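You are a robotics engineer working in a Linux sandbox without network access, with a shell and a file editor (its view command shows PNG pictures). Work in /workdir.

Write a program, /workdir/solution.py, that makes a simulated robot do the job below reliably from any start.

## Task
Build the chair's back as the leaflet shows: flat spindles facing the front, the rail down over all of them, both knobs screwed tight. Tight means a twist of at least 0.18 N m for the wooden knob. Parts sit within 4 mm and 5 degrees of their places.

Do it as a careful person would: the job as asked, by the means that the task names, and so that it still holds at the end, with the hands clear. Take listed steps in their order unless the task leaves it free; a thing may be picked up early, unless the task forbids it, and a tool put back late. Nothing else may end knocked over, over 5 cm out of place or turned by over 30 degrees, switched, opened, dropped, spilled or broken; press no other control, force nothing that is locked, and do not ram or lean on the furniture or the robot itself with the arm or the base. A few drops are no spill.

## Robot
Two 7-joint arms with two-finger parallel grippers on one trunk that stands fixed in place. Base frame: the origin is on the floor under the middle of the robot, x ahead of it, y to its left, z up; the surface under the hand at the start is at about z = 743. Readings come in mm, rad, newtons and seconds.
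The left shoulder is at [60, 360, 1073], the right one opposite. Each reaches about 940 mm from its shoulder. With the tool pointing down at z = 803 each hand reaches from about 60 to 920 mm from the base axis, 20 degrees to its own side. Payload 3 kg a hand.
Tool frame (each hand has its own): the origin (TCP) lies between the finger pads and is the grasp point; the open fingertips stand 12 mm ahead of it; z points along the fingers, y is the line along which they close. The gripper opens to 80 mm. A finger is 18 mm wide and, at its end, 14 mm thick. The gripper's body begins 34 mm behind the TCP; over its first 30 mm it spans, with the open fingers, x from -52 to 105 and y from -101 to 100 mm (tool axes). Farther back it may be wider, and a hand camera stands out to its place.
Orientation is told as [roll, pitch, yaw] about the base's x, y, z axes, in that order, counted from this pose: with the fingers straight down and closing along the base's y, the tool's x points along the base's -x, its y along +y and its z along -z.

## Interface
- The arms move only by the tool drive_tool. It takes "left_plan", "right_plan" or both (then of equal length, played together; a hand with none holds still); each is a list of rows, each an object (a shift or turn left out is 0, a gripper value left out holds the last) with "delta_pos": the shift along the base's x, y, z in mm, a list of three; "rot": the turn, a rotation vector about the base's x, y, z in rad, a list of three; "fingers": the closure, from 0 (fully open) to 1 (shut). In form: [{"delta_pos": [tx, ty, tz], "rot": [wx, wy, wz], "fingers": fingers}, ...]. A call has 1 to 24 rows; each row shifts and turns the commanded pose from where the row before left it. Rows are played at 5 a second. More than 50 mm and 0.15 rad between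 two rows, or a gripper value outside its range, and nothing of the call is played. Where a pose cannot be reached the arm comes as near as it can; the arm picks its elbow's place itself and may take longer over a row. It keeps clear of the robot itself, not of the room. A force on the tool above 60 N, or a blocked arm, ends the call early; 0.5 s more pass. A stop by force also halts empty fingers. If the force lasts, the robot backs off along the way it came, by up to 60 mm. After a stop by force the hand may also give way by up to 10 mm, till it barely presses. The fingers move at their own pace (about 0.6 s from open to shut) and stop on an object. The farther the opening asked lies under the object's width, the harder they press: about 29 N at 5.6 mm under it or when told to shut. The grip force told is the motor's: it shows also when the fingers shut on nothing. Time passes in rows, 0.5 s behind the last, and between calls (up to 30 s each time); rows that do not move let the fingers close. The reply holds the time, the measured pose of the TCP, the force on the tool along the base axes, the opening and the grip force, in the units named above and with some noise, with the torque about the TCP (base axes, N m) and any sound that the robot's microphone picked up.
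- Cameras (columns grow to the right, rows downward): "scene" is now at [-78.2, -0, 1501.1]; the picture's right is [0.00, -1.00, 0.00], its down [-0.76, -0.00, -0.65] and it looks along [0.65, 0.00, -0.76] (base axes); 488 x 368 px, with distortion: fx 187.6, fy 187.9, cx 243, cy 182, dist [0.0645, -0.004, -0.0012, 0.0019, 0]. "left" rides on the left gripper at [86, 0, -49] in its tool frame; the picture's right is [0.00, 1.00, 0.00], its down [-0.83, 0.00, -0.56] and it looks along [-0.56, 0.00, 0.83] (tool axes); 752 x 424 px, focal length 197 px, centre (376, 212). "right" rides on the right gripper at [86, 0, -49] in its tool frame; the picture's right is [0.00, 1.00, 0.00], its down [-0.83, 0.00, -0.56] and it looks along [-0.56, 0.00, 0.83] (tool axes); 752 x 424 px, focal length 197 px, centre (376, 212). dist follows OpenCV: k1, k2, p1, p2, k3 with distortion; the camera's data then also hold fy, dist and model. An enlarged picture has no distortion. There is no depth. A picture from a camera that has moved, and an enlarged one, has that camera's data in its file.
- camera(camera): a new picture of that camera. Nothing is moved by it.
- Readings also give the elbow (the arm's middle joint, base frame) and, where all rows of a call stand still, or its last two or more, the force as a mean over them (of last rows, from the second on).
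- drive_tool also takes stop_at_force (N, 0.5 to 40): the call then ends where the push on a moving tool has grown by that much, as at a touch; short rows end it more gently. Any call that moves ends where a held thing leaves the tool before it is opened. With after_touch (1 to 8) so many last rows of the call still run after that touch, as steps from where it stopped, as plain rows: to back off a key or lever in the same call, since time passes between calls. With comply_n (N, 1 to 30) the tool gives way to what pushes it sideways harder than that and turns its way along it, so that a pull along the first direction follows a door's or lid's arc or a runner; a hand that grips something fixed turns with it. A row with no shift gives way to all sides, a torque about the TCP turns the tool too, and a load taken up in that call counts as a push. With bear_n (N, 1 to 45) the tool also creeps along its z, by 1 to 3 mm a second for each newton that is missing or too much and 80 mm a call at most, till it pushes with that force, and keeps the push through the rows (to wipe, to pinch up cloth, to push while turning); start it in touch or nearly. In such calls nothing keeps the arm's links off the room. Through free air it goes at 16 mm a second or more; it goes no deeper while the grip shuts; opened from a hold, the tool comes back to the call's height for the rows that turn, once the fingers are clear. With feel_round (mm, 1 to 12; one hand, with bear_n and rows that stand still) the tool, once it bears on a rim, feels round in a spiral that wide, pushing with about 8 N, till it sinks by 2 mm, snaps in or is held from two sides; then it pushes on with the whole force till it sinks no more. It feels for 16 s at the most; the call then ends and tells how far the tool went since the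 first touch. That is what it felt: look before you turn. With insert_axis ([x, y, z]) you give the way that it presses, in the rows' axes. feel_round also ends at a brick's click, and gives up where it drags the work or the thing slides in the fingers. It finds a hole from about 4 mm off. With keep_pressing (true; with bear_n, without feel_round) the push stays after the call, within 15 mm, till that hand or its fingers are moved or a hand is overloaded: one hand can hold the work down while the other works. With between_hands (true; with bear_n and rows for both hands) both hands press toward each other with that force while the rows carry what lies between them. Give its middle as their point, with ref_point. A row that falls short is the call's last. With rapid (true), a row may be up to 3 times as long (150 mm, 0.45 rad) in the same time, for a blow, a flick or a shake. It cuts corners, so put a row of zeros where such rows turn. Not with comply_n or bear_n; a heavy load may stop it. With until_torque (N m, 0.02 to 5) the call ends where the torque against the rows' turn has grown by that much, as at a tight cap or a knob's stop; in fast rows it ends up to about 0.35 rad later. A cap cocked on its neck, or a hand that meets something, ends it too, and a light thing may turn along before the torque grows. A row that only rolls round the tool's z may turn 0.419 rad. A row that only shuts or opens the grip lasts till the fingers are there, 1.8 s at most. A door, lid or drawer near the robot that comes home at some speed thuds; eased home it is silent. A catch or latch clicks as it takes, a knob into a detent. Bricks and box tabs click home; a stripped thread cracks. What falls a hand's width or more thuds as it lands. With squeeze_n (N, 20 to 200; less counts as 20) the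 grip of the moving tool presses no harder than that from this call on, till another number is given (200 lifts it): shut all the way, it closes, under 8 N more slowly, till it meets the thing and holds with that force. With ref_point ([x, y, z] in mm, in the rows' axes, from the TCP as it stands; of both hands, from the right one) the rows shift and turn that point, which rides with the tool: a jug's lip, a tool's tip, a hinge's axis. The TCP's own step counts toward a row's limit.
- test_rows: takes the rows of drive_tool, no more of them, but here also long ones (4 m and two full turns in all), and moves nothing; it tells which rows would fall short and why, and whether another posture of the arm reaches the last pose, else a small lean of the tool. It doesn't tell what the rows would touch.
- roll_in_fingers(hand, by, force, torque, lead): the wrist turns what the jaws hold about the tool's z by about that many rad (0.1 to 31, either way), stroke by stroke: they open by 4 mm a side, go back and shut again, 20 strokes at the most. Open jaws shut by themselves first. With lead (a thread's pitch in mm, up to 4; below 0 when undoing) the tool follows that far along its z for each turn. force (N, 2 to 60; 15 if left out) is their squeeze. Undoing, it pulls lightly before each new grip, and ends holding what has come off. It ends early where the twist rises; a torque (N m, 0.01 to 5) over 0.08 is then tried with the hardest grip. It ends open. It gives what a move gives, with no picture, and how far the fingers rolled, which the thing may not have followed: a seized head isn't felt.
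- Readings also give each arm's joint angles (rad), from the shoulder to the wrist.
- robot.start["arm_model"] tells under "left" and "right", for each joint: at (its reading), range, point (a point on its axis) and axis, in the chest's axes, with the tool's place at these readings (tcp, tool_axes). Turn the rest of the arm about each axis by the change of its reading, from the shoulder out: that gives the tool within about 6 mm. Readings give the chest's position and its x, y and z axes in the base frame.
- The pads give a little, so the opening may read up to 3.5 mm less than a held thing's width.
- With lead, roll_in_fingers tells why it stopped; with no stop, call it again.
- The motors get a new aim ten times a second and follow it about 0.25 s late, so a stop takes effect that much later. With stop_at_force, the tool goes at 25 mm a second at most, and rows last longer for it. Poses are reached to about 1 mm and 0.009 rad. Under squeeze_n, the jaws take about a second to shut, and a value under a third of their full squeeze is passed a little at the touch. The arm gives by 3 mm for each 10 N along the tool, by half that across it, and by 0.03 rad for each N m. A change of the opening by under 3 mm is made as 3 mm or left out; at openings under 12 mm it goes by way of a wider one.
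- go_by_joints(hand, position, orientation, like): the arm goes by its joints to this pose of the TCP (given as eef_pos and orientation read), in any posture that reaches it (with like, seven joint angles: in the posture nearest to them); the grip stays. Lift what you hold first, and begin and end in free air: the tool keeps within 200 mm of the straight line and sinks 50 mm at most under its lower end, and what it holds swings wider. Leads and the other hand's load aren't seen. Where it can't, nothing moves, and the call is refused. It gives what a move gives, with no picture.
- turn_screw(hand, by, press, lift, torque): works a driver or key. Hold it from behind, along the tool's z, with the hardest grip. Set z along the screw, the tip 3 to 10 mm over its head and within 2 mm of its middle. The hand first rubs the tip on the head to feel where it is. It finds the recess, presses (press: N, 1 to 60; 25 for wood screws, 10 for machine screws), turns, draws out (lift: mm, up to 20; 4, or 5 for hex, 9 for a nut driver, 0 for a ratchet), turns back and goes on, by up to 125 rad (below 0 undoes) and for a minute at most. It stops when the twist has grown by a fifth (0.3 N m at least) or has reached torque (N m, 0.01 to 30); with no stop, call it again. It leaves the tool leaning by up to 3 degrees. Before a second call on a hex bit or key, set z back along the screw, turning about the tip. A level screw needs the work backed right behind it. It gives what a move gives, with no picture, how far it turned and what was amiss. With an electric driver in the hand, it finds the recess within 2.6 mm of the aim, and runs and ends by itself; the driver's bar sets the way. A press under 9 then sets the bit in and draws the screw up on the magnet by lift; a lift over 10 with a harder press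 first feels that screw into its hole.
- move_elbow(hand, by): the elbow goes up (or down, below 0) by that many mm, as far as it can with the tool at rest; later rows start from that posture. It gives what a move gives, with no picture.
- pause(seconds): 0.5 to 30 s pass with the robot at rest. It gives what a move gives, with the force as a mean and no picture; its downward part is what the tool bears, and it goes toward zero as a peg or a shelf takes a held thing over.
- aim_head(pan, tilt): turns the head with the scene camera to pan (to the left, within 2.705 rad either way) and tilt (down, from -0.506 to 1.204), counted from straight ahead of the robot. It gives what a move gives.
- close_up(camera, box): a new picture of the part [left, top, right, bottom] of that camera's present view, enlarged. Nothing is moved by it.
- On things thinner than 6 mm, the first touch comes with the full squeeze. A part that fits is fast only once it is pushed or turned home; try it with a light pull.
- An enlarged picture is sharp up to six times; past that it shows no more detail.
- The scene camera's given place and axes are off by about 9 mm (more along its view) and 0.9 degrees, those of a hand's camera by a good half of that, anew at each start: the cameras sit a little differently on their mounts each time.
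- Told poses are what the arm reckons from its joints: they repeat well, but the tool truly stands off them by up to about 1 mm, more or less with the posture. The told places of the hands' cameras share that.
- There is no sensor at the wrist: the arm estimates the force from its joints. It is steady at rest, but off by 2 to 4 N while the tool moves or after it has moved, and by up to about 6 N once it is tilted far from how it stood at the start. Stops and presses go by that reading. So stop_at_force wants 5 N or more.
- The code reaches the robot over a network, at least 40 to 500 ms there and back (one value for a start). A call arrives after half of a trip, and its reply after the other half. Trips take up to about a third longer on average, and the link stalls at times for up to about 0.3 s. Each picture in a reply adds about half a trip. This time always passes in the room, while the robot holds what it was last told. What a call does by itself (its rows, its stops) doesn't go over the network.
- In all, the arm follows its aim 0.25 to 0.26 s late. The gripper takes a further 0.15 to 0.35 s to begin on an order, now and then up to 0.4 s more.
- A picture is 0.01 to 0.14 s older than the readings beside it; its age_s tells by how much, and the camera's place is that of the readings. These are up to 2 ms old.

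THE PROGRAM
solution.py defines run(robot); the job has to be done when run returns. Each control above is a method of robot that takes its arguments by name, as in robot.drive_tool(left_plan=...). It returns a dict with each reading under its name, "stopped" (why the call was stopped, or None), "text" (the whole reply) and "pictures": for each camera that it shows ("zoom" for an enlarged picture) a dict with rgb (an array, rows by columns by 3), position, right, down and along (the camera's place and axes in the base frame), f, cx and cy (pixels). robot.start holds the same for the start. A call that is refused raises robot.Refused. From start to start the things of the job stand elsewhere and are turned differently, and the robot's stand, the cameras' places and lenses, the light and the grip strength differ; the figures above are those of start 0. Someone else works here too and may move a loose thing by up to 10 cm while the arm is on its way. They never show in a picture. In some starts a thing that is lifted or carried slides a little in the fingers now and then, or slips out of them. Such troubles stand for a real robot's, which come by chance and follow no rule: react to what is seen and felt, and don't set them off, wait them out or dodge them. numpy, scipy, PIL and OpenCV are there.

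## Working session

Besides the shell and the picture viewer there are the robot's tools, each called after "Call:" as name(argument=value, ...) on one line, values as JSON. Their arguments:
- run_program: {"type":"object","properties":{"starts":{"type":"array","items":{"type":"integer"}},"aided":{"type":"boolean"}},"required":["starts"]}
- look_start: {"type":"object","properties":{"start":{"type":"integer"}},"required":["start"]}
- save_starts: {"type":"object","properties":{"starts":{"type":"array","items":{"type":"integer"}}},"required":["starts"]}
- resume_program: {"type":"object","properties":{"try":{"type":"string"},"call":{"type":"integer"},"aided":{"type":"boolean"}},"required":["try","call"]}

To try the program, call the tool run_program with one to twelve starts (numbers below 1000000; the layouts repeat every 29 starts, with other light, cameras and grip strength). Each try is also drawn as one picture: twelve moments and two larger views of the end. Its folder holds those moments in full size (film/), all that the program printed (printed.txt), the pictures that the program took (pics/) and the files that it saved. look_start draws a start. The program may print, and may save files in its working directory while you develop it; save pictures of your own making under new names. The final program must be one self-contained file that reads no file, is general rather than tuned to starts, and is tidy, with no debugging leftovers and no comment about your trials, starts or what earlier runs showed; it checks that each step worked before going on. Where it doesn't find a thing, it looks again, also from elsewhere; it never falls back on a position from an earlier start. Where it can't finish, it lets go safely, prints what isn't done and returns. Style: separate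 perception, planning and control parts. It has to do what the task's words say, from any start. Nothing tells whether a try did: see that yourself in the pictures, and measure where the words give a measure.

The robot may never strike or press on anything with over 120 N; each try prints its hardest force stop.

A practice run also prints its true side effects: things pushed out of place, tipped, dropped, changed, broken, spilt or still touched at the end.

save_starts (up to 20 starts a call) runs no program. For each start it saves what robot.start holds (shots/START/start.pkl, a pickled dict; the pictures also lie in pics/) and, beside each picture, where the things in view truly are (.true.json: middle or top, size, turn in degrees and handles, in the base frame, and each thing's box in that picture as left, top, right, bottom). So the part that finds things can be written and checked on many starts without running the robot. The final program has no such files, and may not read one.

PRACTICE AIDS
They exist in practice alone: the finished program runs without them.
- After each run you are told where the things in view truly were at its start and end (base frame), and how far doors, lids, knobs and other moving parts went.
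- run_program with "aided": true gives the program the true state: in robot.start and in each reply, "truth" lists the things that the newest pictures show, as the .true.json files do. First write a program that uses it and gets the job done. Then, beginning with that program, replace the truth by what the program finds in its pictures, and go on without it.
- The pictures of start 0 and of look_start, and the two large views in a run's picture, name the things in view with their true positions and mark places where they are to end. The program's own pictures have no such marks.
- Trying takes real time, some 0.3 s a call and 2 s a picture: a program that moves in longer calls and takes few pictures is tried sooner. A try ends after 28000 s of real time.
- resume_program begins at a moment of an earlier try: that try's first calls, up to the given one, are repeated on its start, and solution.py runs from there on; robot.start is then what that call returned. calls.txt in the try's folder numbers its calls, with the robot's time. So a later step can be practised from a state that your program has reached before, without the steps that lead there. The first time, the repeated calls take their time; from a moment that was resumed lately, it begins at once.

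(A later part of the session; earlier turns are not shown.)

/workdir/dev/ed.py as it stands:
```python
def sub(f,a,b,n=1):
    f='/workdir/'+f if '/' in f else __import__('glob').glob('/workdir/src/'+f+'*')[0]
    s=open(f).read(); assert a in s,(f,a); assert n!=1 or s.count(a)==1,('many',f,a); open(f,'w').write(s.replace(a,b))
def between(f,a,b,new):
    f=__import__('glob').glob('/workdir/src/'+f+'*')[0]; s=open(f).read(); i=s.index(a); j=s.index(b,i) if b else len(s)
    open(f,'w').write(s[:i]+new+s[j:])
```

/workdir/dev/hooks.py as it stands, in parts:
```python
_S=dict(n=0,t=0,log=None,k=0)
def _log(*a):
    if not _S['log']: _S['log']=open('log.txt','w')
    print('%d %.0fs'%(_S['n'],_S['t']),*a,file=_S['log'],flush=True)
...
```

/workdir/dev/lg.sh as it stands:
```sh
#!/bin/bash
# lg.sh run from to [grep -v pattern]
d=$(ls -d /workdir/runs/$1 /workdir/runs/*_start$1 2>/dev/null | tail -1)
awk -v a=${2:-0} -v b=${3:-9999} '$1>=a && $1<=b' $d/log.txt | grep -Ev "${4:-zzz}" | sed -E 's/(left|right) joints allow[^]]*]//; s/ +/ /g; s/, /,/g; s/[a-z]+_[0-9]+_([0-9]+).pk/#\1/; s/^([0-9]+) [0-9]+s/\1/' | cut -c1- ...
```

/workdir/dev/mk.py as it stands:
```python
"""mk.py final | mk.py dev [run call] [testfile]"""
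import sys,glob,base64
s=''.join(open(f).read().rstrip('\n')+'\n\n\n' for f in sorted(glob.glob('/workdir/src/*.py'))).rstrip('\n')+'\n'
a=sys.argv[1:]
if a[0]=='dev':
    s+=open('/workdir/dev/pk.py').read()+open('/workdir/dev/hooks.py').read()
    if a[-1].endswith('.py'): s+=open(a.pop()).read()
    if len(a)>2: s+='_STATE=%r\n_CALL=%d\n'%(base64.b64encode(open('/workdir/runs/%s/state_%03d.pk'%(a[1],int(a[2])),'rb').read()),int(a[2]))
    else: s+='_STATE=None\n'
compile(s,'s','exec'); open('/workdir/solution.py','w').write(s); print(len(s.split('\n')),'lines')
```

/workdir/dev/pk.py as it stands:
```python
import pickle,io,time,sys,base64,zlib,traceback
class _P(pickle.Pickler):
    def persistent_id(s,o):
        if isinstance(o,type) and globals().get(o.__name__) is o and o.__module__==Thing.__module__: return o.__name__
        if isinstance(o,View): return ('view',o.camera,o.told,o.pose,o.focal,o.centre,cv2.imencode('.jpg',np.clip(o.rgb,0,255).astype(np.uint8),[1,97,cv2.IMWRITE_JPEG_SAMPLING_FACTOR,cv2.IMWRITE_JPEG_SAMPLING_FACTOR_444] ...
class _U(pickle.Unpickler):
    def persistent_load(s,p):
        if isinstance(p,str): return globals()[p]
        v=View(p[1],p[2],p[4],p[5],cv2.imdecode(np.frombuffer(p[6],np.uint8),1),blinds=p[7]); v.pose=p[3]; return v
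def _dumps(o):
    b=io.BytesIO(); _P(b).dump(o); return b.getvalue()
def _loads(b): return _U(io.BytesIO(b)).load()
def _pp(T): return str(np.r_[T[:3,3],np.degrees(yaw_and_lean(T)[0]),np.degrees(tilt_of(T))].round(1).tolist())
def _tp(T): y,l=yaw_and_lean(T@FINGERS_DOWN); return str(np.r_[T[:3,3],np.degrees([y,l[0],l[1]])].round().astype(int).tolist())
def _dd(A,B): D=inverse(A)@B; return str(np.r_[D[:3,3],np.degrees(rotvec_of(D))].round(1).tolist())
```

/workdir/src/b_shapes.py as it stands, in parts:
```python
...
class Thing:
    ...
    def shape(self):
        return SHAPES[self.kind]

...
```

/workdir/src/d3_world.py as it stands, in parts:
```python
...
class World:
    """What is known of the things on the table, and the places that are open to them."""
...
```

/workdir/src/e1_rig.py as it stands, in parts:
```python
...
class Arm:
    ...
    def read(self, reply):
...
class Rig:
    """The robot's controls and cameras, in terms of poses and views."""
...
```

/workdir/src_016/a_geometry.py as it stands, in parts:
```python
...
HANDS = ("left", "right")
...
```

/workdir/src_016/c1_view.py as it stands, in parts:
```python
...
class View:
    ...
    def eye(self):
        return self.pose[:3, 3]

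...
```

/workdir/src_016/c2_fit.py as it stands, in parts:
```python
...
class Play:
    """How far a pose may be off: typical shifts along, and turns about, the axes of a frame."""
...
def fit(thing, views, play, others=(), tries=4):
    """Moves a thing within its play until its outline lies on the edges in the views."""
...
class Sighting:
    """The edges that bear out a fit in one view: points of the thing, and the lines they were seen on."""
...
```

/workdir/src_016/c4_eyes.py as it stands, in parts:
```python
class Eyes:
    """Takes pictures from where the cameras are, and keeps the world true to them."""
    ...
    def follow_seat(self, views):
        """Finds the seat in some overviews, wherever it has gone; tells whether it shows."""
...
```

```bash
cd /workdir && cp -r src src_024 && python3 - <<'E'
import sys; sys.path.insert(0,'dev')
from ed import *
between('c4','    def calibrate(','    def follow_seat(','''    def calibrate(self, seat, views):
        """Finds how the cameras sit on their mounts, and with that the seat; tells whether the views agree.

        A first round rests on each camera's clearest views alone, and brings the others within reach."""
        for slack, most in ((16.0, 3), (5.0, len(views))):
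            play = Play(seat.pose, slack * np.array([1, 1, 0.8]), slack * np.array([0.0008, 0.0008, 0.002]))
            fits = sorted(((view, fit(seat, [view], play)) for view in views), key=lambda pair: -pair[1].match)
            sightings = {camera: [Sighting(view, found) for view, found in fits
                                  if view.camera == camera and found.match > 0.45] for camera in self.rig.mounts}
            if min(len(sightings[name]) for name in HANDS) < 3 or not sightings["scene"]:
                return False
            mounts, error = calibrate(seat, [one for own in sightings.values() for one in own[:most]])
            for view in views:
                view.pose = view.told @ mounts[view.camera]
        if error > 1.3:
            return False
        self.rig.mounts.update(mounts)
        self.world.seat, self.world.seat_home, self.world.things = seat, seat.middle, [seat]
        return True

''')
E
cat > dev/h5.py <<'E'
exec(open('/workdir/dev/ds.py').read())
import types,re
fs=sorted(glob.glob('/workdir/runs/02*/cal_*.pk')+glob.glob('/workdir/runs/016*/cal_*.pk'))
_c=calibrate
def calibrate(seat,s):
    r=_c(seat,s); L.append('%d/%.2f'%(len(s),r[1])); return r
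for f in fs[int(sys.argv[1])::2]:
    seat,views,w=_loads(open(f,'rb').read()); L=[]; t=time.process_time()
    rig=types.SimpleNamespace(mounts={c:np.eye(4) for c in ('scene','left','right')})
    ok=Eyes(rig,World()).calibrate(seat,views)
    old=[l for l in open(f.rsplit('/',1)[0]+'/log.txt') if f.rsplit('/',1)[1] in l][0]
    o=np.array(eval(re.search(r'\[.*\]',old).group()))
    print(f.split('/')[3],ok,*L,'old',*old.split()[4:6],(np.array(eval(_pp(seat.pose)))-o).round(1)[:4],'%.0fs'%(time.process_time()-t),flush=True)
E
(OMP_NUM_THREADS=1 python3 dev/h5.py 0 > /tmp/a0 & OMP_NUM_THREADS=1 python3 dev/h5.py 1 > /tmp/a1; wait); sort /tmp/a0 /tmp/a1
```

```text
016_start0 True 7/0.53 13/0.66 old (13, 0.67) [0. 0. 0. 0.] 5s
016_start1 True 7/0.53 13/0.64 old (11, 0.95) [-0.4  0.3  0.6  0.1] 5s
016_start12 True 7/0.60 13/0.64 old (13, 0.65) [-0.1  0.   0.   0. ] 5s
016_start15 True 7/0.61 13/0.70 old (13, 0.7) [-0.1  0.   0.1  0. ] 5s
016_start16 True 7/0.55 13/0.62 old (13, 0.62) [ 0.   0.  -0.1  0. ] 5s
016_start19 True 7/0.53 13/0.60 old (13, 0.61) [-0.1  0.   0.   0. ] 5s
016_start2 True 7/0.47 13/0.55 old (13, 0.55) [0. 0. 0. 0.] 5s
016_start23 True 7/0.64 13/0.74 old (13, 0.74) [0. 0. 0. 0.] 5s
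016_start24 True 7/0.49 13/0.56 old (13, 0.56) [0.1 0.  0.  0. ] 5s
016_start4 True 7/0.57 13/0.68 old (13, 0.68) [0. 0. 0. 0.] 5s
016_start7 True 7/0.50 13/0.58 old (13, 0.58) [0. 0. 0. 0.] 5s
016_start9 True 7/0.58 13/0.63 old (13, 0.63) [0. 0. 0. 0.] 5s
020_start10 True 7/0.51 13/0.55 old (13, 0.55) [0. 0. 0. 0.] 5s
020_start11 True 7/0.59 13/0.69 old (13, 0.68) [0. 0. 0. 0.] 5s
020_start12 True 7/0.59 13/0.63 old (13, 0.63) [-0.1  0.   0.   0. ] 6s
020_start2 True 7/0.46 13/0.55 old (13, 0.56) [0. 0. 0. 0.] 5s
020_start23 True 7/0.67 13/0.72 old (13, 0.72) [0.  0.  0.1 0. ] 5s
020_start26 True 7/0.54 13/0.62 old (13, 0.61) [0. 0. 0. 0.] 5s
020_start4 True 7/0.60 13/0.75 old (13, 0.76) [0. 0. 0. 0.] 5s
020_start6 True 7/0.70 13/0.75 old (13, 0.75) [0. 0. 0. 0.] 5s
022_start13 True 7/0.54 13/0.65 old (13, 0.65) [0. 0. 0. 0.] 5s
022_start14 True 7/0.57 13/0.67 old (10, 0.66) [0.4 0.  0.  0. ] 6s
022_start17 True 7/0.53 13/0.55 old (13, 0.54) [0.  0.1 0.1 0. ] 5s
022_start18 True 7/0.62 13/0.81 old (13, 0.81) [0. 0. 0. 0.] 5s
022_start20 True 7/0.54 13/0.66 old (13, 0.68) [ 0.   0.1 -0.1 -0.1] 5s
022_start21 True 7/0.54 13/0.59 old (12, 1.21) [ 0.  -0.2 -0.1  0. ] 5s
022_start22 True 7/0.57 13/0.69 old (13, 0.71) [ 0.  -0.1  0.   0. ] 5s
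022_start25 True 7/0.49 13/0.55 old (13, 0.56) [0. 0. 0. 0.] 5s
022_start27 True 7/0.50 13/0.56 old (13, 0.56) [0. 0. 0. 0.] 5s
022_start28 True 7/0.53 13/0.62 old (13, 0.61) [0. 0. 0. 0.] 5s
022_start4 True 7/0.61 13/0.72 old (13, 0.71) [0. 0. 0. 0.] 5s
022_start8 True 7/0.58 13/0.63 old (11, 8.88) [-0.9  0.2 -0.3  0.1] 6s
022_start8 True 7/0.60 13/0.64 old (12, 0.64) [ 0.   0.  -0.1  0. ] 6s
```

```bash
cd /workdir && for f in runs/016*/log.txt runs/02*/log.txt; do awk -v f=$(echo $f | cut -d/ -f2) '/TAKE/{t=$1; k=$5" "$6; p=$9$10$11} /PUT|HANDOVER/{u=$3"@"$1} / \. [lr]\[/{c=$1} /slipped/{print f,k,p,"take",t,"shut",c,u,"slip",$1}' $f; done
```

```text
016_start0 flat standing [694,-263,931, take 40 shut 49 PUT@48 slip 49
016_start12 flat standing [474,-308,929, take 69 shut 77 PUT@59 slip 77
016_start12 flat standing [522,-305,929, take 97 shut 105 PUT@59 slip 105
016_start12 round standing [378,-315,928, take 174 shut 181 PUT@165 slip 181
016_start4 flat standing [553,-343,925, take 40 shut 48  slip 48
016_start4 flat standing [507,-335,924, take 68 shut 77 PUT@76 slip 77
016_start4 flat loose [700,-299,751, take 114 shut 136 PUT@134 slip 136
016_start4 flat standing [612,32,924, take 293 shut 301 PUT@277 slip 301
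016_start7 flat loose [773,-297,748, take 73 shut 93 PUT@91 slip 93
016_start7 round standing [467,-251,922, take 185 shut 192 PUT@176 slip 193
016_start9 round standing [356,-71,921, take 194 shut 202 PUT@185 slip 202
020_start12 rail loose [429,264,765, take 231 shut 242 PUT@241 slip 242
020_start2 flat loose [666,-430,746, take 54 shut 82 PUT@78 slip 82
020_start6 flat standing [596,-229,937, take 88 shut 98 PUT@76 slip 98
020_start6 flat standing [596,-228,937, take 141 shut 149 PUT@148 slip 149
022_start22 round standing [498,-386,931, take 133 shut 142 PUT@141 slip 142
022_start28 flat loose [733,-278,760, take 63 shut 85 PUT@82 slip 85
022_start28 flat standing [573,-302,935, take 150 shut 160 PUT@139 slip 160
022_start8 flat loose [838,-335,754, take 69 shut 80 HANDOVER@79 slip 80
```

```bash
cd /workdir && cat > dev/test_drop.py <<'E'
_drv=Rig.drive
def _drive(self,paths,openings=None,**k):
    if 'rng' not in _S:
        _S['rng']=np.random.default_rng(int(abs(self.lenses['scene']['f']*1000))); _S['todo']=list(_DROPS)
    for arm,P in paths.items():
        if arm.held and arm.held.kind in _S['todo'] and np.linalg.norm((P[-1]-arm.aim)[:2,3])>60 and not k:
            _S['todo'].remove(arm.held.kind); cut=max(1,int(_S['rng'].uniform(0,1.05)*len(P))); w=arm.opening
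            _drv(self,{arm:P[:cut]}); _log('FORCED DROP',arm.held.kind,cut,len(P),_tp(arm.pose)); _drv(self,{arm:[arm.aim]},{arm:w+6}); _drv(self,{arm:[arm.aim]},{arm:0})
            return _drv(self,{arm:P[cut:]}) if P[cut:] else None
    return _drv(self,paths,openings,**k)
Rig.drive=_drive
_DROPS=['rail','knob','knob']
E
python3 dev/mk.py dev dev/test_drop.py
```

```text
2478 lines
```

Call:
run_program(starts=[3,5,16,19,20,21,13,9], aided=true)

```text
start 3: the program ran to its end; ended at 535 s after 377 calls; force stops 0; side effects: none; picture: runs/025_start3/film.png
truly, at the start (base frame, mm): chair seat middle [476.0, 17.0, 859.0], turned 6.0 degrees; round spindle middle [332.0, -255.0, 847.0], turned -83.0 degrees; flat spindle middle [523.0, -232.0, 847.0], turned -107.0 degrees; round spindle middle [380.0, -249.0, 847.0], turned -83.0 degrees; flat spindle middle [571.0, -227.0, 847.0], turned -83.0 degrees; round spindle middle [428.0, -244.0, 847.0], turned -83.0 degrees; flat spindle middle [785.0, -240.0, 749.0], turned -177.0 degrees; round spindle middle [475.0, -238.0, 847.0], turned -83.0 degrees; top rail middle [479.0, 282.0, 761.0], turned -2.0 degrees; wooden knob middle [372.0, 407.0, 757.0], turned 14.0 degrees; wooden knob middle [514.0, 372.0, 757.0], turned -88.0 degrees; spindle block middle [475.0, -238.0, 760.0], turned 7.0 degrees; leaflet middle [800.0, 414.0, 876.0], turned -88.0 degrees
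truly, at the end (base frame, mm): chair seat middle [476.0, 17.0, 859.0], turned 6.0 degrees; round spindle middle [593.0, 158.0, 847.0], turned -114.0 degrees; flat spindle middle [460.0, 166.0, 847.0], turned 7.0 degrees; round spindle middle [504.0, 168.0, 847.0], turned -69.0 degrees; flat spindle middle [373.0, 147.0, 847.0], turned 6.0 degrees; round spindle middle [331.0, 129.0, 847.0], turned -84.0 degrees; flat spindle middle [548.0, 166.0, 847.0], turned -174.0 degrees; round spindle middle [416.0, 159.0, 847.0], turned -84.0 degrees; top rail middle [469.0, 174.0, 796.0], turned 5.0 degrees; wooden knob middle [372.0, 407.0, 757.0], turned 14.0 degrees; wooden knob middle [514.0, 372.0, 757.0], turned -88.0 degrees
Looking again: the top rail has slipped out of the left hand.
Looking again: there is no way to move the top rail.
Looking again: there is no way to move the top rail.
Looking again: there is no way to move the top rail.
Looking again: there is no way to move the top rail.
Looking again: there is no way to move the top rail.
Not done: 1 x top rail, 2 x knob.

start 5: the program ran to its end; ended at 765 s after 526 calls; force stops 0; side effects: none; picture: runs/025_start5/film.png
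truly, at the start (base frame, mm): chair seat middle [620.0, -131.0, 861.0], turned -7.0 degrees; round spindle middle [364.0, -376.0, 849.0], turned -92.0 degrees; flat spindle middle [556.0, -382.0, 849.0], turned -116.0 degrees; round spindle middle [412.0, -378.0, 849.0], turned -92.0 degrees; flat spindle middle [604.0, -384.0, 849.0], turned -92.0 degrees; round spindle middle [460.0, -379.0, 849.0], turned -92.0 degrees; flat spindle middle [755.0, -482.0, 750.0], turned -174.0 degrees; round spindle middle [508.0, -381.0, 849.0], turned -92.0 degrees; top rail middle [609.0, 130.0, 762.0], turned -7.0 degrees; wooden knob middle [458.0, 273.0, 758.0], turned 139.0 degrees; wooden knob middle [727.0, 241.0, 758.0], turned -161.0 degrees; spindle block middle [508.0, -381.0, 762.0], turned -2.0 degrees
truly, at the end (base frame, mm): chair seat middle [621.0, -132.0, 861.0], turned -7.0 degrees; round spindle middle [767.0, -21.0, 849.0], turned 23.0 degrees; flat spindle middle [725.0, -3.0, 849.0], turned 172.0 degrees; round spindle middle [682.0, 10.0, 849.0], turned -97.0 degrees; flat spindle middle [639.0, 17.0, 849.0], turned -7.0 degrees; round spindle middle [595.0, 20.0, 849.0], turned -97.0 degrees; flat spindle middle [550.0, 18.0, 849.0], turned 173.0 degrees; round spindle middle [505.0, 11.0, 849.0], turned -97.0 degrees; top rail middle [636.0, -10.0, 947.0], turned -7.0 degrees; wooden knob middle [457.0, 58.0, 758.0], turned 143.0 degrees; wooden knob middle [457.0, -1.0, 979.0], turned 145.0 degrees
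Looking again: the flat spindle has slipped out of the right hand.
Looking again: the top rail has slipped out of the left hand.
Looking again: the knob has slipped out of the left hand.
Looking again: the knob has slipped out of the left hand.
Looking again: there is no free path.
Looking again: there is no free path.
Looking again: there is no free path.
Looking again: there is no free path.
Looking again: there is no free path.
Not done: 1 x knob.

start 16: the program ran to its end; ended at 876 s after 547 calls; force stops 0; side effects: none; picture: runs/025_start16/film.png
truly, at the start (base frame, mm): chair seat middle [659.0, -115.0, 853.0], turned 8.0 degrees; round spindle middle [373.0, -403.0, 841.0], turned -86.0 degrees; flat spindle middle [565.0, -389.0, 841.0], turned -110.0 degrees; round spindle middle [421.0, -399.0, 841.0], turned -86.0 degrees; flat spindle middle [612.0, -386.0, 841.0], turned -86.0 degrees; round spindle middle [469.0, -396.0, 841.0], turned -86.0 degrees; flat spindle middle [660.0, -383.0, 841.0], turned -62.0 degrees; round spindle middle [517.0, -393.0, 841.0], turned -86.0 degrees; top rail middle [534.0, 209.0, 755.0], turned -3.0 degrees; wooden knob middle [486.0, 306.0, 751.0], turned -105.0 degrees; wooden knob middle [598.0, 341.0, 751.0], turned -75.0 degrees
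truly, at the end (base frame, mm): chair seat middle [660.0, -115.0, 853.0], turned 8.0 degrees; round spindle middle [774.0, 29.0, 841.0], turned -172.0 degrees; flat spindle middle [728.0, 36.0, 841.0], turned -173.0 degrees; round spindle middle [684.0, 37.0, 841.0], turned -82.0 degrees; flat spindle middle [554.0, 12.0, 841.0], turned 8.0 degrees; round spindle middle [596.0, 26.0, 841.0], turned -82.0 degrees; flat spindle middle [640.0, 34.0, 841.0], turned 8.0 degrees; round spindle middle [512.0, -6.0, 841.0], turned -83.0 degrees; top rail middle [643.0, 7.0, 940.0], turned 8.0 degrees; wooden knob middle [454.0, 14.0, 752.0], turned -140.0 degrees; wooden knob middle [469.0, -30.0, 972.0], turned -153.0 degrees
Looking again: the top rail has slipped out of the left hand.
Looking again: the knob has slipped out of the left hand.
Looking again: the knob has slipped out of the left hand.
Looking again: there is no way to move the knob.
Looking again: there is no way to move the knob.
Looking again: there is no way to move the knob.
Looking again: there is no way to move the knob.
Looking again: there is no way to move the knob.
Not done: 1 x knob.

start 19: the program ran to its end; ended at 1274 s after 692 calls; force stops 0; side effects: none; picture: runs/025_start19/film.png
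truly, at the start (base frame, mm): chair seat middle [754.0, -23.0, 865.0], turned 176.0 degrees; round spindle middle [368.0, -252.0, 852.0], turned -98.0 degrees; flat spindle middle [558.0, -279.0, 852.0], turned -122.0 degrees; round spindle middle [415.0, -259.0, 852.0], turned -98.0 degrees; flat spindle middle [605.0, -286.0, 852.0], turned -98.0 degrees; round spindle middle [463.0, -266.0, 852.0], turned -98.0 degrees; flat spindle middle [653.0, -293.0, 852.0], turned -74.0 degrees; round spindle middle [510.0, -273.0, 852.0], turned -98.0 degrees; top rail middle [572.0, 253.0, 766.0], turned -4.0 degrees; wooden knob middle [529.0, 431.0, 762.0], turned 100.0 degrees; wooden knob middle [653.0, 374.0, 762.0], turned -82.0 degrees; spindle block middle [510.0, -273.0, 765.0], turned -8.0 degrees; leaflet middle [931.0, 383.0, 881.0], turned -96.0 degrees
truly, at the end (base frame, mm): chair seat middle [724.0, -41.0, 865.0], turned 165.0 degrees; round spindle middle [818.0, -199.0, 853.0], turned -48.0 degrees; flat spindle middle [772.0, -200.0, 852.0], turned 166.0 degrees; round spindle middle [728.0, -195.0, 852.0], turned -119.0 degrees; flat spindle middle [602.0, -154.0, 852.0], turned -17.0 degrees; round spindle middle [563.0, -130.0, 852.0], turned -136.0 degrees; flat spindle middle [685.0, -186.0, 852.0], turned -16.0 degrees; round spindle middle [643.0, -172.0, 852.0], turned -120.0 degrees; top rail middle [692.0, -160.0, 951.0], turned 165.0 degrees; wooden knob middle [523.0, -100.0, 983.0], turned 43.0 degrees; wooden knob middle [625.0, 243.0, 763.0], turned 152.0 degrees
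Looking again: the top rail has slipped out of the left hand.
Looking again: the knob has slipped out of the left hand.
Looking again: the knob has slipped out of the left hand.
Looking again: there is no way to move the knob.
Looking again: there is no way to move the knob.
Looking again: there is no way to move the knob.
Looking again: there is no way to move the knob.
Looking again: there is no way to move the knob.
Not done: 1 x knob.

start 20: the program ran to its end; ended at 530 s after 360 calls; force stops 0; side effects: none; picture: runs/025_start20/film.png
truly, at the start (base frame, mm): chair seat middle [482.0, -108.0, 855.0], turned -5.0 degrees; round spindle middle [310.0, -423.0, 843.0], turned -90.0 degrees; flat spindle middle [502.0, -422.0, 843.0], turned -114.0 degrees; round spindle middle [358.0, -422.0, 843.0], turned -90.0 degrees; flat spindle middle [550.0, -421.0, 843.0], turned -90.0 degrees; round spindle middle [406.0, -422.0, 843.0], turned -90.0 degrees; flat spindle middle [598.0, -421.0, 843.0], turned -66.0 degrees; round spindle middle [454.0, -422.0, 843.0], turned -90.0 degrees; top rail middle [475.0, 211.0, 757.0], turned -2.0 degrees; wooden knob middle [383.0, 301.0, 753.0], turned -71.0 degrees; wooden knob middle [594.0, 304.0, 753.0], turned -110.0 degrees; spindle block middle [454.0, -422.0, 756.0], turned 0.0 degrees; leaflet middle [824.0, 297.0, 871.0], turned -100.0 degrees
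truly, at the end (base frame, mm): chair seat middle [482.0, -108.0, 855.0], turned -5.0 degrees; round spindle middle [452.0, 43.0, 843.0], turned -81.0 degrees; flat spindle middle [497.0, 42.0, 843.0], turned -5.0 degrees; round spindle middle [540.0, 35.0, 843.0], turned -81.0 degrees; flat spindle middle [408.0, 40.0, 843.0], turned -5.0 degrees; round spindle middle [363.0, 32.0, 843.0], turned -81.0 degrees; flat spindle middle [583.0, 24.0, 843.0], turned -6.0 degrees; round spindle middle [626.0, 7.0, 843.0], turned -20.0 degrees; top rail middle [468.0, 229.0, 778.0], turned -31.0 degrees; wooden knob middle [390.0, 316.0, 753.0], turned -66.0 degrees; wooden knob middle [594.0, 304.0, 753.0], turned -110.0 degrees
Looking again: the top rail has slipped out of the left hand.
Looking again: there is no way to move the top rail.
Looking again: there is no way to move the top rail.
Looking again: there is no way to move the top rail.
Looking again: there is no way to move the top rail.
Looking again: there is no way to move the top rail.
Not done: 1 x top rail, 2 x knob.

start 21: the program ran to its end; ended at 538 s after 369 calls; force stops 0; side effects: none; picture: runs/025_start21/film.png
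truly, at the start (base frame, mm): chair seat middle [557.0, -15.0, 861.0], turned 169.0 degrees; round spindle middle [381.0, -354.0, 849.0], turned -76.0 degrees; flat spindle middle [567.0, -306.0, 849.0], turned -100.0 degrees; round spindle middle [428.0, -342.0, 849.0], turned -76.0 degrees; flat spindle middle [614.0, -294.0, 849.0], turned -76.0 degrees; round spindle middle [474.0, -330.0, 849.0], turned -76.0 degrees; flat spindle middle [660.0, -282.0, 849.0], turned -52.0 degrees; round spindle middle [521.0, -318.0, 849.0], turned -76.0 degrees; top rail middle [494.0, 297.0, 762.0], turned 3.0 degrees; wooden knob middle [363.0, 424.0, 758.0], turned -91.0 degrees; wooden knob middle [480.0, 415.0, 758.0], turned -126.0 degrees; spindle block middle [521.0, -318.0, 762.0], turned 14.0 degrees; leaflet middle [873.0, 406.0, 877.0], turned -93.0 degrees
truly, at the end (base frame, mm): chair seat middle [556.0, -16.0, 861.0], turned 169.0 degrees; round spindle middle [662.0, -166.0, 849.0], turned -145.0 degrees; flat spindle middle [444.0, -137.0, 849.0], turned -11.0 degrees; round spindle middle [403.0, -117.0, 849.0], turned -101.0 degrees; flat spindle middle [528.0, -164.0, 849.0], turned -11.0 degrees; round spindle middle [485.0, -153.0, 849.0], turned -86.0 degrees; flat spindle middle [617.0, -170.0, 849.0], turned -10.0 degrees; round spindle middle [572.0, -169.0, 849.0], turned -86.0 degrees; top rail middle [520.0, 59.0, 819.0], turned -111.0 degrees; wooden knob middle [363.0, 424.0, 758.0], turned -91.0 degrees; wooden knob middle [480.0, 415.0, 758.0], turned -126.0 degrees
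Looking again: the top rail has slipped out of the left hand.
Looking again: there is no way to move the top rail.
Looking again: there is no way to move the top rail.
Looking again: there is no way to move the top rail.
Looking again: there is no way to move the top rail.
Looking again: there is no way to move the top rail.
Not done: 1 x top rail, 2 x knob.

start 13: the program ran to its end; ended at 787 s after 512 calls; force stops 0; side effects: none; picture: runs/025_start13/film.png
truly, at the start (base frame, mm): chair seat middle [485.0, -6.0, 847.0], turned -87.0 degrees; round spindle middle [361.0, -295.0, 835.0], turned -84.0 degrees; flat spindle middle [552.0, -275.0, 835.0], turned -108.0 degrees; round spindle middle [408.0, -290.0, 835.0], turned -84.0 degrees; flat spindle middle [599.0, -270.0, 835.0], turned -84.0 degrees; round spindle middle [456.0, -285.0, 835.0], turned -84.0 degrees; flat spindle middle [754.0, -315.0, 737.0], turned 149.0 degrees; round spindle middle [504.0, -280.0, 835.0], turned -84.0 degrees; top rail middle [480.0, 296.0, 749.0], turned 7.0 degrees; wooden knob middle [347.0, 367.0, 745.0], turned -101.0 degrees; wooden knob middle [541.0, 387.0, 745.0], turned -104.0 degrees; leaflet middle [799.0, 439.0, 863.0], turned -86.0 degrees; spindle block middle [504.0, -280.0, 748.0], turned 6.0 degrees
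truly, at the end (base frame, mm): chair seat middle [482.0, 1.0, 847.0], turned -91.0 degrees; round spindle middle [612.0, 131.0, 835.0], turned -76.0 degrees; flat spindle middle [623.0, 87.0, 835.0], turned -90.0 degrees; round spindle middle [630.0, 43.0, 835.0], turned -75.0 degrees; flat spindle middle [621.0, -89.0, 835.0], turned -90.0 degrees; round spindle middle [629.0, -45.0, 835.0], turned -88.0 degrees; flat spindle middle [632.0, -1.0, 835.0], turned -90.0 degrees; round spindle middle [608.0, -133.0, 835.0], turned -90.0 degrees; top rail middle [460.0, -3.0, 784.0], turned 89.0 degrees; wooden knob middle [347.0, 367.0, 745.0], turned -101.0 degrees; wooden knob middle [541.0, 387.0, 745.0], turned -104.0 degrees
Looking again: the top rail has slipped out of the left hand.
Looking again: the top rail does not go down.
Looking again: the top rail does not go down.
Looking again: the top rail does not go down.
Looking again: the top rail does not go down.
Looking again: the top rail does not go down.
Not done: 1 x top rail, 2 x knob.

start 9: the program ran to its end; ended at 1552 s after 852 calls; force stops 1, the hardest at 72 N; side effects: none; picture: runs/025_start9/film.png
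truly, at the start (base frame, mm): chair seat middle [527.0, 176.0, 850.0], turned -179.0 degrees; round spindle middle [310.0, -63.0, 838.0], turned -101.0 degrees; flat spindle middle [498.0, -101.0, 838.0], turned -125.0 degrees; round spindle middle [357.0, -73.0, 838.0], turned -101.0 degrees; flat spindle middle [545.0, -110.0, 838.0], turned -101.0 degrees; round spindle middle [404.0, -82.0, 838.0], turned -101.0 degrees; flat spindle middle [838.0, 31.0, 739.0], turned 44.0 degrees; round spindle middle [451.0, -91.0, 838.0], turned -101.0 degrees; top rail middle [528.0, 511.0, 751.0], turned 170.0 degrees; wooden knob middle [542.0, 660.0, 747.0], turned -93.0 degrees; wooden knob middle [514.0, 611.0, 747.0], turned -96.0 degrees
truly, at the end (base frame, mm): chair seat middle [435.0, 488.0, 850.0], turned 179.0 degrees; round spindle middle [302.0, 362.0, 838.0], turned -80.0 degrees; flat spindle middle [346.0, 350.0, 838.0], turned -11.0 degrees; round spindle middle [566.0, 359.0, 838.0], turned -57.0 degrees; flat spindle middle [434.0, 342.0, 838.0], turned 168.0 degrees; round spindle middle [478.0, 343.0, 838.0], turned -102.0 degrees; flat spindle middle [522.0, 348.0, 838.0], turned 2.0 degrees; round spindle middle [390.0, 344.0, 838.0], turned -80.0 degrees; top rail middle [434.0, 359.0, 963.0], turned 179.0 degrees; wooden knob middle [539.0, 688.0, 747.0], turned -120.0 degrees; wooden knob middle [508.0, 683.0, 747.0], turned -158.0 degrees
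Looking again: the top rail has slipped out of the left hand.
Looking again: a move fell short.
Looking again: a move fell short.
Looking again: a move fell short.
Looking again: the left hand has missed the flat spindle.
Looking again: a move fell short.
Looking again: the flat spindle is not where it was.
Looking again: a move fell short.
Looking again: a move fell short.
Looking again: the flat spindle is not where it was.
Looking again: a move fell short.
Looking again: a move fell short.
Looking again: a move fell short.
Looking again: a move fell short.
Looking again: a move fell short.
Not done: 3 x flat spindle, 1 x top rail, 2 x knob.
```

```bash
cd /workdir; ls runs/025_start3/film | tail -5; grep -H "FORCED" runs/025*/log.txt | cut -d/ -f2-; python3 -c "
import cv2;print(cv2.imread('runs/025_start3/film.png').shape)"; cat dev/mont.py
```

```text
07_247s.png
08_307s.png
09_362s.png
10_451s.png
11_535s.png
025_start13/log.txt:203 302s FORCED DROP rail 16 19 [598, 76, 1022, -65, 0, 0]
025_start16/log.txt:182 279s FORCED DROP rail 1 9 [535, 235, 865, -3, 0, 0]
025_start16/log.txt:270 415s FORCED DROP knob 6 10 [477, 104, 938, -73, 0, 0]
025_start16/log.txt:307 474s FORCED DROP knob 9 10 [469, -5, 1032, -105, 0, 0]
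025_start19/log.txt:244 437s FORCED DROP rail 6 34 [583, 244, 957, -19, 0, 26]
025_start19/log.txt:373 672s FORCED DROP knob 2 13 [631, 300, 847, -62, 0, 0]
025_start19/log.txt:410 744s FORCED DROP knob 3 14 [528, 318, 860, -45, 0, 0]
025_start20/log.txt:185 276s FORCED DROP rail 1 8 [475, 238, 868, -2, 0, 0]
025_start21/log.txt:182 273s FORCED DROP rail 20 30 [514, 24, 1000, -116, 0, 0]
025_start3/log.txt:202 307s FORCED DROP rail 7 8 [465, 203, 1012, 4, 0, 0]
025_start5/log.txt:228 310s FORCED DROP rail 3 8 [611, 156, 944, -7, 0, 0]
025_start5/log.txt:321 439s FORCED DROP knob 1 9 [459, 241, 833, -76, 0, 0]
025_start5/log.txt:358 488s FORCED DROP knob 6 8 [458, 59, 978, -54, 0, 0]
025_start9/log.txt:244 397s FORCED DROP rail 12 12 [525, 1, 1026, -4, 0, 0]
(1000, 1280, 3)
import pickle, numpy as np, cv2
ims=[]
for i in range(29):
    s=pickle.load(open(f'shots/{i}/start.pkl','rb'))
    im=s['pictures']['scene']['rgb'][80:260,90:400]
    im=cv2.resize(im,None,fx=2,fy=2,interpolation=cv2.INTER_CUBIC)
    cv2.putText(im,str(i),(5,25),0,0.9,(255,255,0),2)
    ims.append(im)
while len(ims)%9: ims.append(ims[0]*0)
for k in range(len(ims)//9):
    a=ims[k*9:k*9+9]
    cv2.imwrite(f'view/m{k}.png',np.vstack([np.hstack(a[r*3:r*3+3]) for r in range(3)])[...,::-1])
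```

```bash
cd /workdir && cat > dev/ends.py <<'E'
import sys,cv2,numpy as np,glob
ims=[]
for r in sys.argv[1:]:
    im=cv2.imread(sorted(glob.glob('/workdir/runs/%s/film/*s.png'%r))[-1]); h,w=im.shape[:2]; im=cv2.resize(im[h//4:,w//8:-w//8],(400,300),interpolation=cv2.INTER_AREA); cv2.putText(im,r,(5,20),0,.6,(0,255,255),2); ims.append(im)
while len(ims)%4: ims.append(0*ims[0])
cv2.imwrite('/workdir/view/a.png',np.vstack([np.hstack(ims[i:i+4]) for i in range(0,len(ims),4)]))
E
python3 dev/ends.py 025_start{3,5,16,19,20,21,13,9}
```

```text
(no output)
```

View /workdir/view/a.png

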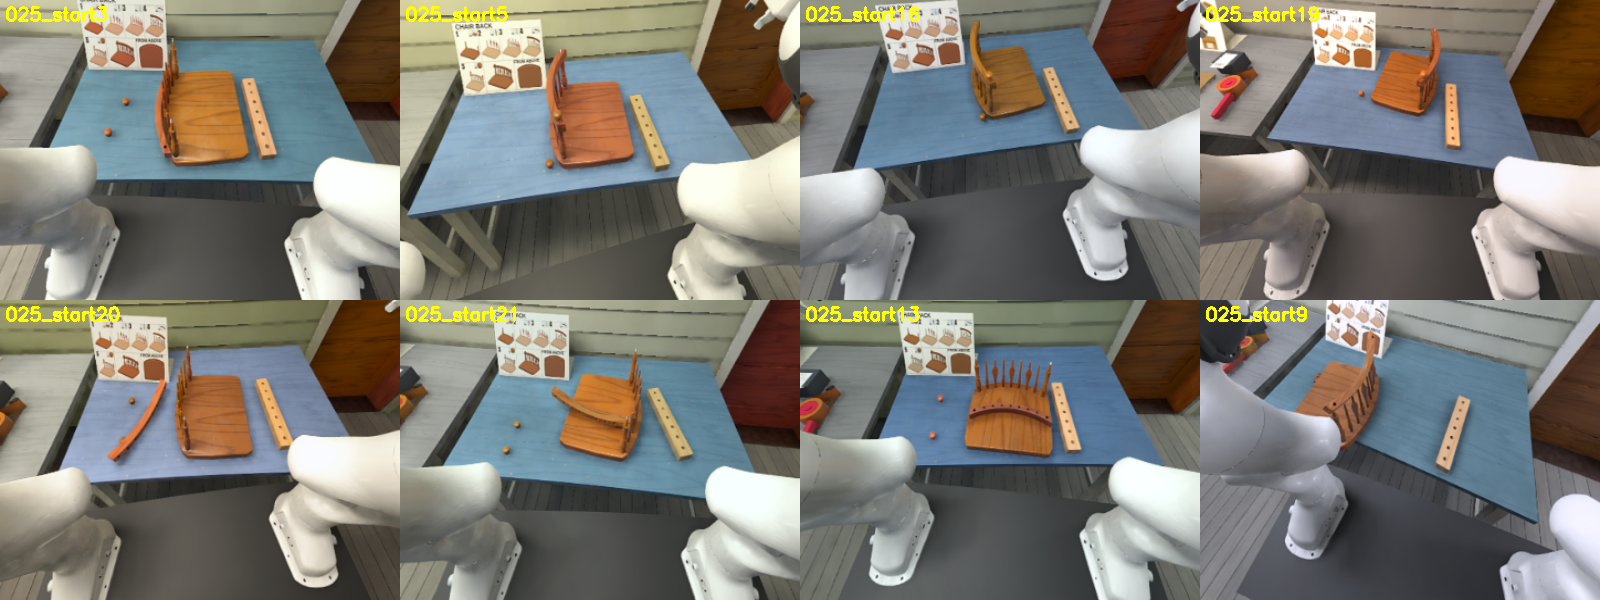

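```bash
cd /workdir && for r in 020_start12 020_start2 022_start28 022_start8 022_start22 020_start6; do echo == $r; awk '/slipped/{print p2; print p1; on=1} on&&/ stock /{getline; print; on=0} {p2=p1; p1=$0}' runs/$r/log.txt | sed -E 's/ +/ /g; s/, /,/g; s/(se|bl|kn)\[[^]]*\] ?//g' | cut -c1-150; done; for s in 3 5 16 19 20 21 13 9; do echo == $s; awk '/slipped/{on=1} on&&/ stock /{print $1,$6,$7,$(NF-1); getline; print; on=0}' runs/025_start$s/log.txt | sed -E 's/ +/ /g; s/, /,/g; s/(se|bl)\[[^]]*\] ?//g' | cut -c1-150; done
```

```text
== 020_start12
242 345s . l[430,264,836,-178,0,9] z835.5 o0.0 F[-1,-1,-1] T0.14 stopped in row 1 (left hand): the held thing left the tool; the commanded pose is now
242 345s go failed left [299,-38,1032,-90,0,9] at [430,264,836,-178,0,9] [-0.2,0.06,0.36,2.84,-0.48,0.1,-2.48]
266 359s ra[420.8,237.1,741.4,1.4,0.0]
== 020_start2
82 128s . l[501,56,1050,-35,-19,-14] z1050.4 o0.0 F[0,1,1] T0.1 heard: thud stopped in row 8 (left hand): the held thing left the tool; the commanded 
82 128s go failed left [522,64,961,-34,0,0] at [501,56,1050,-35,-19,-14] [0.4,-0.1,0.13,2.31,0.52,0.78,-0.43]
108 146s ra[419.1,226.5,732.4,-2.5,0.0] fl[456.6,27.7,806.0,171.3,112.1]
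== 022_start28
85 160s . l[676,81,981,-58,1,-1] z981.1 o0.0 F[-1,0,2] T0.01 stopped in row 14 (left hand): the held thing left the tool; the commanded pose is now th
85 160s go failed left [681,83,976,-56,0,0] at [676,81,981,-58,1,-1] [0.27,0.47,0.18,1.66,-0.1,1.0,-0.53]
107 182s ra[483.7,368.6,747.6,6.4,0.0]
160 333s true f572,-302:-130.0
160 333s . r[572,-302,980,23,0,-16] z980.0 o0.0 F[-1,0,1] T-0.04 stopped in row 2 (right hand): the held thing left the tool; the commanded pose is no
183 354s ra[483.4,368.6,747.8,6.4,0.0]
== 022_start8
80 119s . r[485,-53,1067,90,0,-44] z1066.6 o0.0 F[0,2,0] T-0.05 heard: thud stopped in row 16 (right hand): the held thing left the tool; the commande
80 119s go failed right [480,-48,1067,90,0,-45] at [485,-53,1067,90,0,-44] [0.16,-0.18,0.31,2.39,1.08,0.84,-1.83]
102 133s ra[510.7,269.6,741.7,4.4,0.0] fl[502.2,-101.4,782.6,179.8,90.0]
== 022_start22
142 253s . r[499,-173,975,48,0,0] z974.6 o0.0 F[-2,0,-2] T-0.05 stopped in row 5 (right hand): the held thing left the tool; the commanded pose is now
142 253s go failed right [499,140,973,45,0,0] at [499,-173,975,48,0,0] [0.2,-0.07,0.2,2.42,0.02,0.79,-0.45]
165 272s ra[519.4,272.1,745.6,5.6,0.0] ro[489.6,-236.2,791.5,178.8,92.2]
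== 020_start6
98 165s true f597,-228:-101.0
98 165s . r[596,-230,980,116,0,0] z980.4 o0.0 F[2,0,1] T0.04 stopped in row 2 (right hand): the held thing left the tool; the commanded pose is now th
122 180s ra[464.2,395.5,748.4,9.7,0.0] 
149 232s . r[510,-57,978,29,0,0] z977.5 o0.0 F[2,0,-1] T0.07 stopped in row 9 (right hand): the held thing left the tool; the commanded pose is now th
149 232s go failed right [496,-31,977,19,0,0] at [510,-57,978,29,0,0] [0.41,0.1,0.19,2.2,-0.03,0.84,0.1]
175 253s ra[463.9,395.5,748.2,9.7,0.0] fl[524.3,-108.3,790.0,-163.4,90.0]
== 3
228 [] sel stock_228_43.pk
228 326s kn[372.1,407.0,743.2,0.0,0.0] kn[513.9,371.2,743.6,0.0,0.0] ra[466.6,200.4,778.4,4.6,0.0]
== 5
109 [] sel stock_109_11.pk
109 147s kn[458.8,271.5,745.0,0.0,0.0] kn[727.9,239.5,745.6,0.0,0.0] ra[613.2,155.4,745.5,-6.9,0.0]
254 [] sel stock_254_46.pk
254 328s kn[458.7,271.6,745.0,0.0,0.0] kn[727.9,239.7,745.8,0.0,0.0] ra[617.3,154.2,745.5,-12.8,0.0]
347 [] sel stock_347_55.pk
347 461s kn[728.2,239.7,745.7,0.0,0.0] kn[459.5,240.9,745.0,0.0,0.0]
384 [] sel stock_384_57.pk
384 509s kn[728.1,239.4,745.6,0.0,0.0] kn[458.6,58.1,745.7,0.0,0.0]
== 16
208 [] sel stock_208_42.pk
208 302s kn[598.3,340.7,737.4,0.0,0.0] kn[486.1,305.5,737.2,0.0,0.0] ra[535.9,225.2,737.3,-5.9,0.0]
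296 [] sel stock_296_51.pk
296 438s kn[598.5,341.0,737.6,0.0,0.0] kn[477.9,104.9,737.1,0.0,0.0]
333 [] sel stock_333_53.pk
333 497s kn[598.4,340.6,737.5,0.0,0.0] kn[463.5,3.4,754.7,-137.5,96.8]
== 19
270 [] sel stock_270_46.pk
270 468s kn[652.2,373.6,748.4,0.0,0.0] kn[529.0,430.4,748.3,0.0,0.0] ra[577.9,206.7,748.4,5.2,0.0]
399 [] sel stock_399_57.pk
399 702s kn[528.9,430.7,748.4,0.0,0.0] kn[621.4,229.8,765.2,165.2,96.8]
436 [] sel stock_436_59.pk
436 775s kn[621.6,229.7,765.1,165.4,96.8] kn[528.9,316.5,748.6,0.0,0.0]
== 20
211 [] sel stock_211_42.pk
211 300s kn[389.8,315.7,738.7,0.0,0.0] kn[593.2,304.2,739.2,0.0,0.0] ra[477.6,244.3,751.5,149.9,89.8]
== 21
207 [] sel stock_207_42.pk
207 295s kn[362.5,423.8,744.8,0.0,0.0] kn[479.9,414.3,745.1,0.0,0.0] ra[536.6,52.5,792.8,67.7,90.0]
== 13
229 [] sel stock_229_43.pk
229 322s kn[347.7,366.3,732.5,0.0,0.0] kn[542.2,386.5,732.5,0.0,0.0] ra[447.0,89.6,764.8,84.7,0.0]
== 9
269 ['rail'] sel stock_269_45.pk
269 415s kn[514.3,611.1,734.2,0.0,0.0] kn[541.9,659.2,734.4,0.0,0.0]
```

```bash
cd /workdir && dev/lg.sh 025_start9 269 460 "follow|there|^[0-9]+ [0-9]+s +se\[| J " | cut -c1-170 | head -70
```

```text
269 locate block True 0.84/1754 [-0.3,0.9,0.9,0.0,0.0,-0.1] OV
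269 locate knob True 0.87/914 [0.2,0.1,0.0,0.0,0.0,0.0] OV
269 locate knob True 0.90/756 [0.2,0.1,0.0,0.0,0.0,0.0] OV
269 stock None missing ['rail'] sel bll flf3 flf5 rof4 rof2 rof0 rof6 knl flf1 knl #45 10cpu
278 locate block True 0.86/2515 [-0.1,0.1,-0.2,0.0,0.0,0.0] OV
278 locate knob True 0.85/1259 [-0.0,-0.2,-0.1,0.0,0.0,0.0] OV
278 locate knob True 0.86/1117 [0.0,-0.1,-0.2,0.0,0.0,0.0] OV
278 stock None missing ['rail'] sel bll flf3 flf5 rof4 rof2 rof0 rof6 knl flf1 knl #46 13cpu
287 locate block True 0.81/3038 [-0.0,-0.0,0.0,0.0,0.0,0.0] OV
287 locate knob True 0.86/1459 [-0.0,0.0,0.1,0.0,0.0,0.0] OV
287 locate knob True 0.87/1312 [-0.0,0.0,0.1,0.0,0.0,0.0] OV
287 stock None missing ['rail'] sel bll flf3 flf5 rof4 rof2 rof0 rof6 knl flf1 knl #47 16cpu
287 TAKE left flat standing seat 1 [613,2,923,-33,0,0] at 177 w 9.0
290 true f526,4:174.0
290 resync l [-0.4,-0.1,-9.8,0.3,-0.2,0.2]
291 true f614,5:-4.0
291 go failed left [613,2,973,-33,0,0] at [614,1,981,-33,0,0] [0.32,0.44,0.29,1.72,-0.15,1.0,0.09]
291 TROUBLE a move fell short
292 true c519,187:175.0 f419,55:-7.0 f506,40:172.0 f594,39:-5.0
292 resync l [4.4,1.0,7.6,-0.4,0.1,0.0]
315 locate block True 0.68/1950 [0.2,-0.1,-0.0,0.0,0.0,-0.0] OV
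315 locate knob True 0.84/918 [-0.1,0.0,0.1,0.0,0.0,0.0] OV
315 locate knob True 0.88/758 [-0.1,-0.0,0.2,0.0,0.0,0.0] OV
315 stock None missing ['rail'] sel bll fls3 fls5 rof4 rof2 rof0 rof6 knl fls1 knl #48 11cpu
324 locate block True 0.75/2714 [-0.1,0.2,0.1,0.0,0.0,0.0] OV
324 locate knob True 0.83/1269 [-0.1,-0.1,0.1,0.0,0.0,0.0] OV
324 locate knob True 0.86/1113 [-0.0,-0.1,0.0,0.0,0.0,0.0] OV
324 stock None missing ['rail'] sel bll fls3 fls5 rof4 rof2 rof0 rof6 knl fls1 knl #49 13cpu
333 locate block True 0.74/3237 [-0.0,-0.1,0.0,0.0,0.0,0.1] OV
333 locate knob True 0.84/1481 [0.0,0.0,0.1,0.0,0.0,0.0] OV
333 locate knob True 0.87/1315 [-0.0,0.0,0.1,0.0,0.0,0.0] OV
333 stock None missing ['rail'] sel bll fls3 fls5 rof4 rof2 rof0 rof6 knl fls1 knl #50 16cpu
333 TAKE left flat standing seat 1 [594,38,923,-34,0,0] at 177 w 9.0
336 true f419,56:-7.0 f506,41:172.0 f594,40:-5.0
336 resync l [-0.3,-1.0,-8.9,-0.0,-0.3,-0.1]
337 true f419,57:-7.0 f594,41:-5.0
337 go failed left [594,38,973,-34,0,0] at [594,37,981,-34,0,0] [0.29,0.33,0.27,1.88,-0.1,0.94,0.01]
337 TROUBLE a move fell short
338 true c508,225:176.0 f409,92:-6.0 f496,78:170.0 f585,78:-4.0
338 resync l [4.7,0.8,8.3,-0.0,0.2,0.3]
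361 locate block True 0.85/1962 [-0.0,-0.1,-0.1,0.0,0.0,-0.1] OV
361 locate knob True 0.83/917 [0.1,-0.0,0.0,0.0,0.0,0.0] OV
361 locate knob True 0.87/740 [0.1,-0.1,0.1,0.0,0.0,0.0] OV
361 stock None missing ['rail'] sel bll fls3 fls5 rof4 rof2 rof0 rof6 knl fls1 knl #51 10cpu
370 locate block True 0.82/2842 [0.0,-0.0,0.1,0.0,0.0,0.0] OV
370 locate knob True 0.83/1264 [-0.1,-0.2,0.3,0.0,0.0,0.0] OV
370 locate knob True 0.85/1120 [-0.1,-0.1,0.2,0.0,0.0,0.0] OV
370 stock None missing ['rail'] sel bll fls3 fls5 rof4 rof2 rof0 rof6 knl fls1 knl #52 13cpu
379 locate block True 0.80/3362 [-0.0,0.0,0.0,0.0,0.0,-0.0] OV
379 locate knob True 0.85/1473 [0.0,-0.0,-0.0,0.0,0.0,0.0] OV
379 locate knob True 0.86/1320 [0.0,0.0,-0.0,0.0,0.0,0.0] OV
379 stock None missing ['rail'] sel bll fls3 fls5 rof4 rof2 rof0 rof6 knl fls1 knl #53 15cpu
379 TAKE left flat standing seat 1 [584,76,923,-33,0,0] at 177 w 9.0
382 true f409,93:-6.0 f497,79:169.0 f585,80:-4.0
382 resync l [-0.7,-0.8,-8.3,0.1,-0.2,-0.2]
383 true f409,94:-6.0 f496,79:168.0
383 go failed left [584,76,973,-33,0,0] at [585,75,980,-33,0,0] [0.27,0.25,0.24,2.0,-0.07,0.9,-0.04]
383 TROUBLE a move fell short
384 true c499,255:176.0 f402,121:-5.0 f490,109:167.0 f578,110:-3.0
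384 resync l [2.1,1.2,7.0,-0.2,0.1,-0.1]
407 locate block True 0.89/2009 [0.1,-0.2,-0.4,0.0,0.0,0.0] OV
407 locate knob True 0.84/923 [-0.0,0.4,-0.8,0.0,0.0,0.0] OV
407 locate knob True 0.82/772 [-0.0,0.3,-0.5,0.0,0.0,0.0] OV
407 stock None missing ['rail'] sel bll fls3 fls5 rof4 rof2 rof0 rof6 knl fls1 knl #54 11cpu
416 locate block True 0.79/2996 [0.0,0.2,0.0,0.0,0.0,0.0] OV
416 locate knob True 0.84/1269 [-0.0,-0.1,0.2,0.0,0.0,0.0] OV
416 locate knob True 0.83/1109 [0.0,-0.1,-0.0,0.0,0.0,0.0] OV
416 stock None missing ['rail'] sel bll fls3 fls5 rof4 rof2 rof0 rof6 knl fls1 knl #55 14cpu
425 locate block True 0.77/3517 [-0.0,-0.1,0.0,0.0,0.0,0.0] OV
425 locate knob True 0.85/1457 [-0.0,0.0,0.2,0.0,0.0,0.0] OV
```

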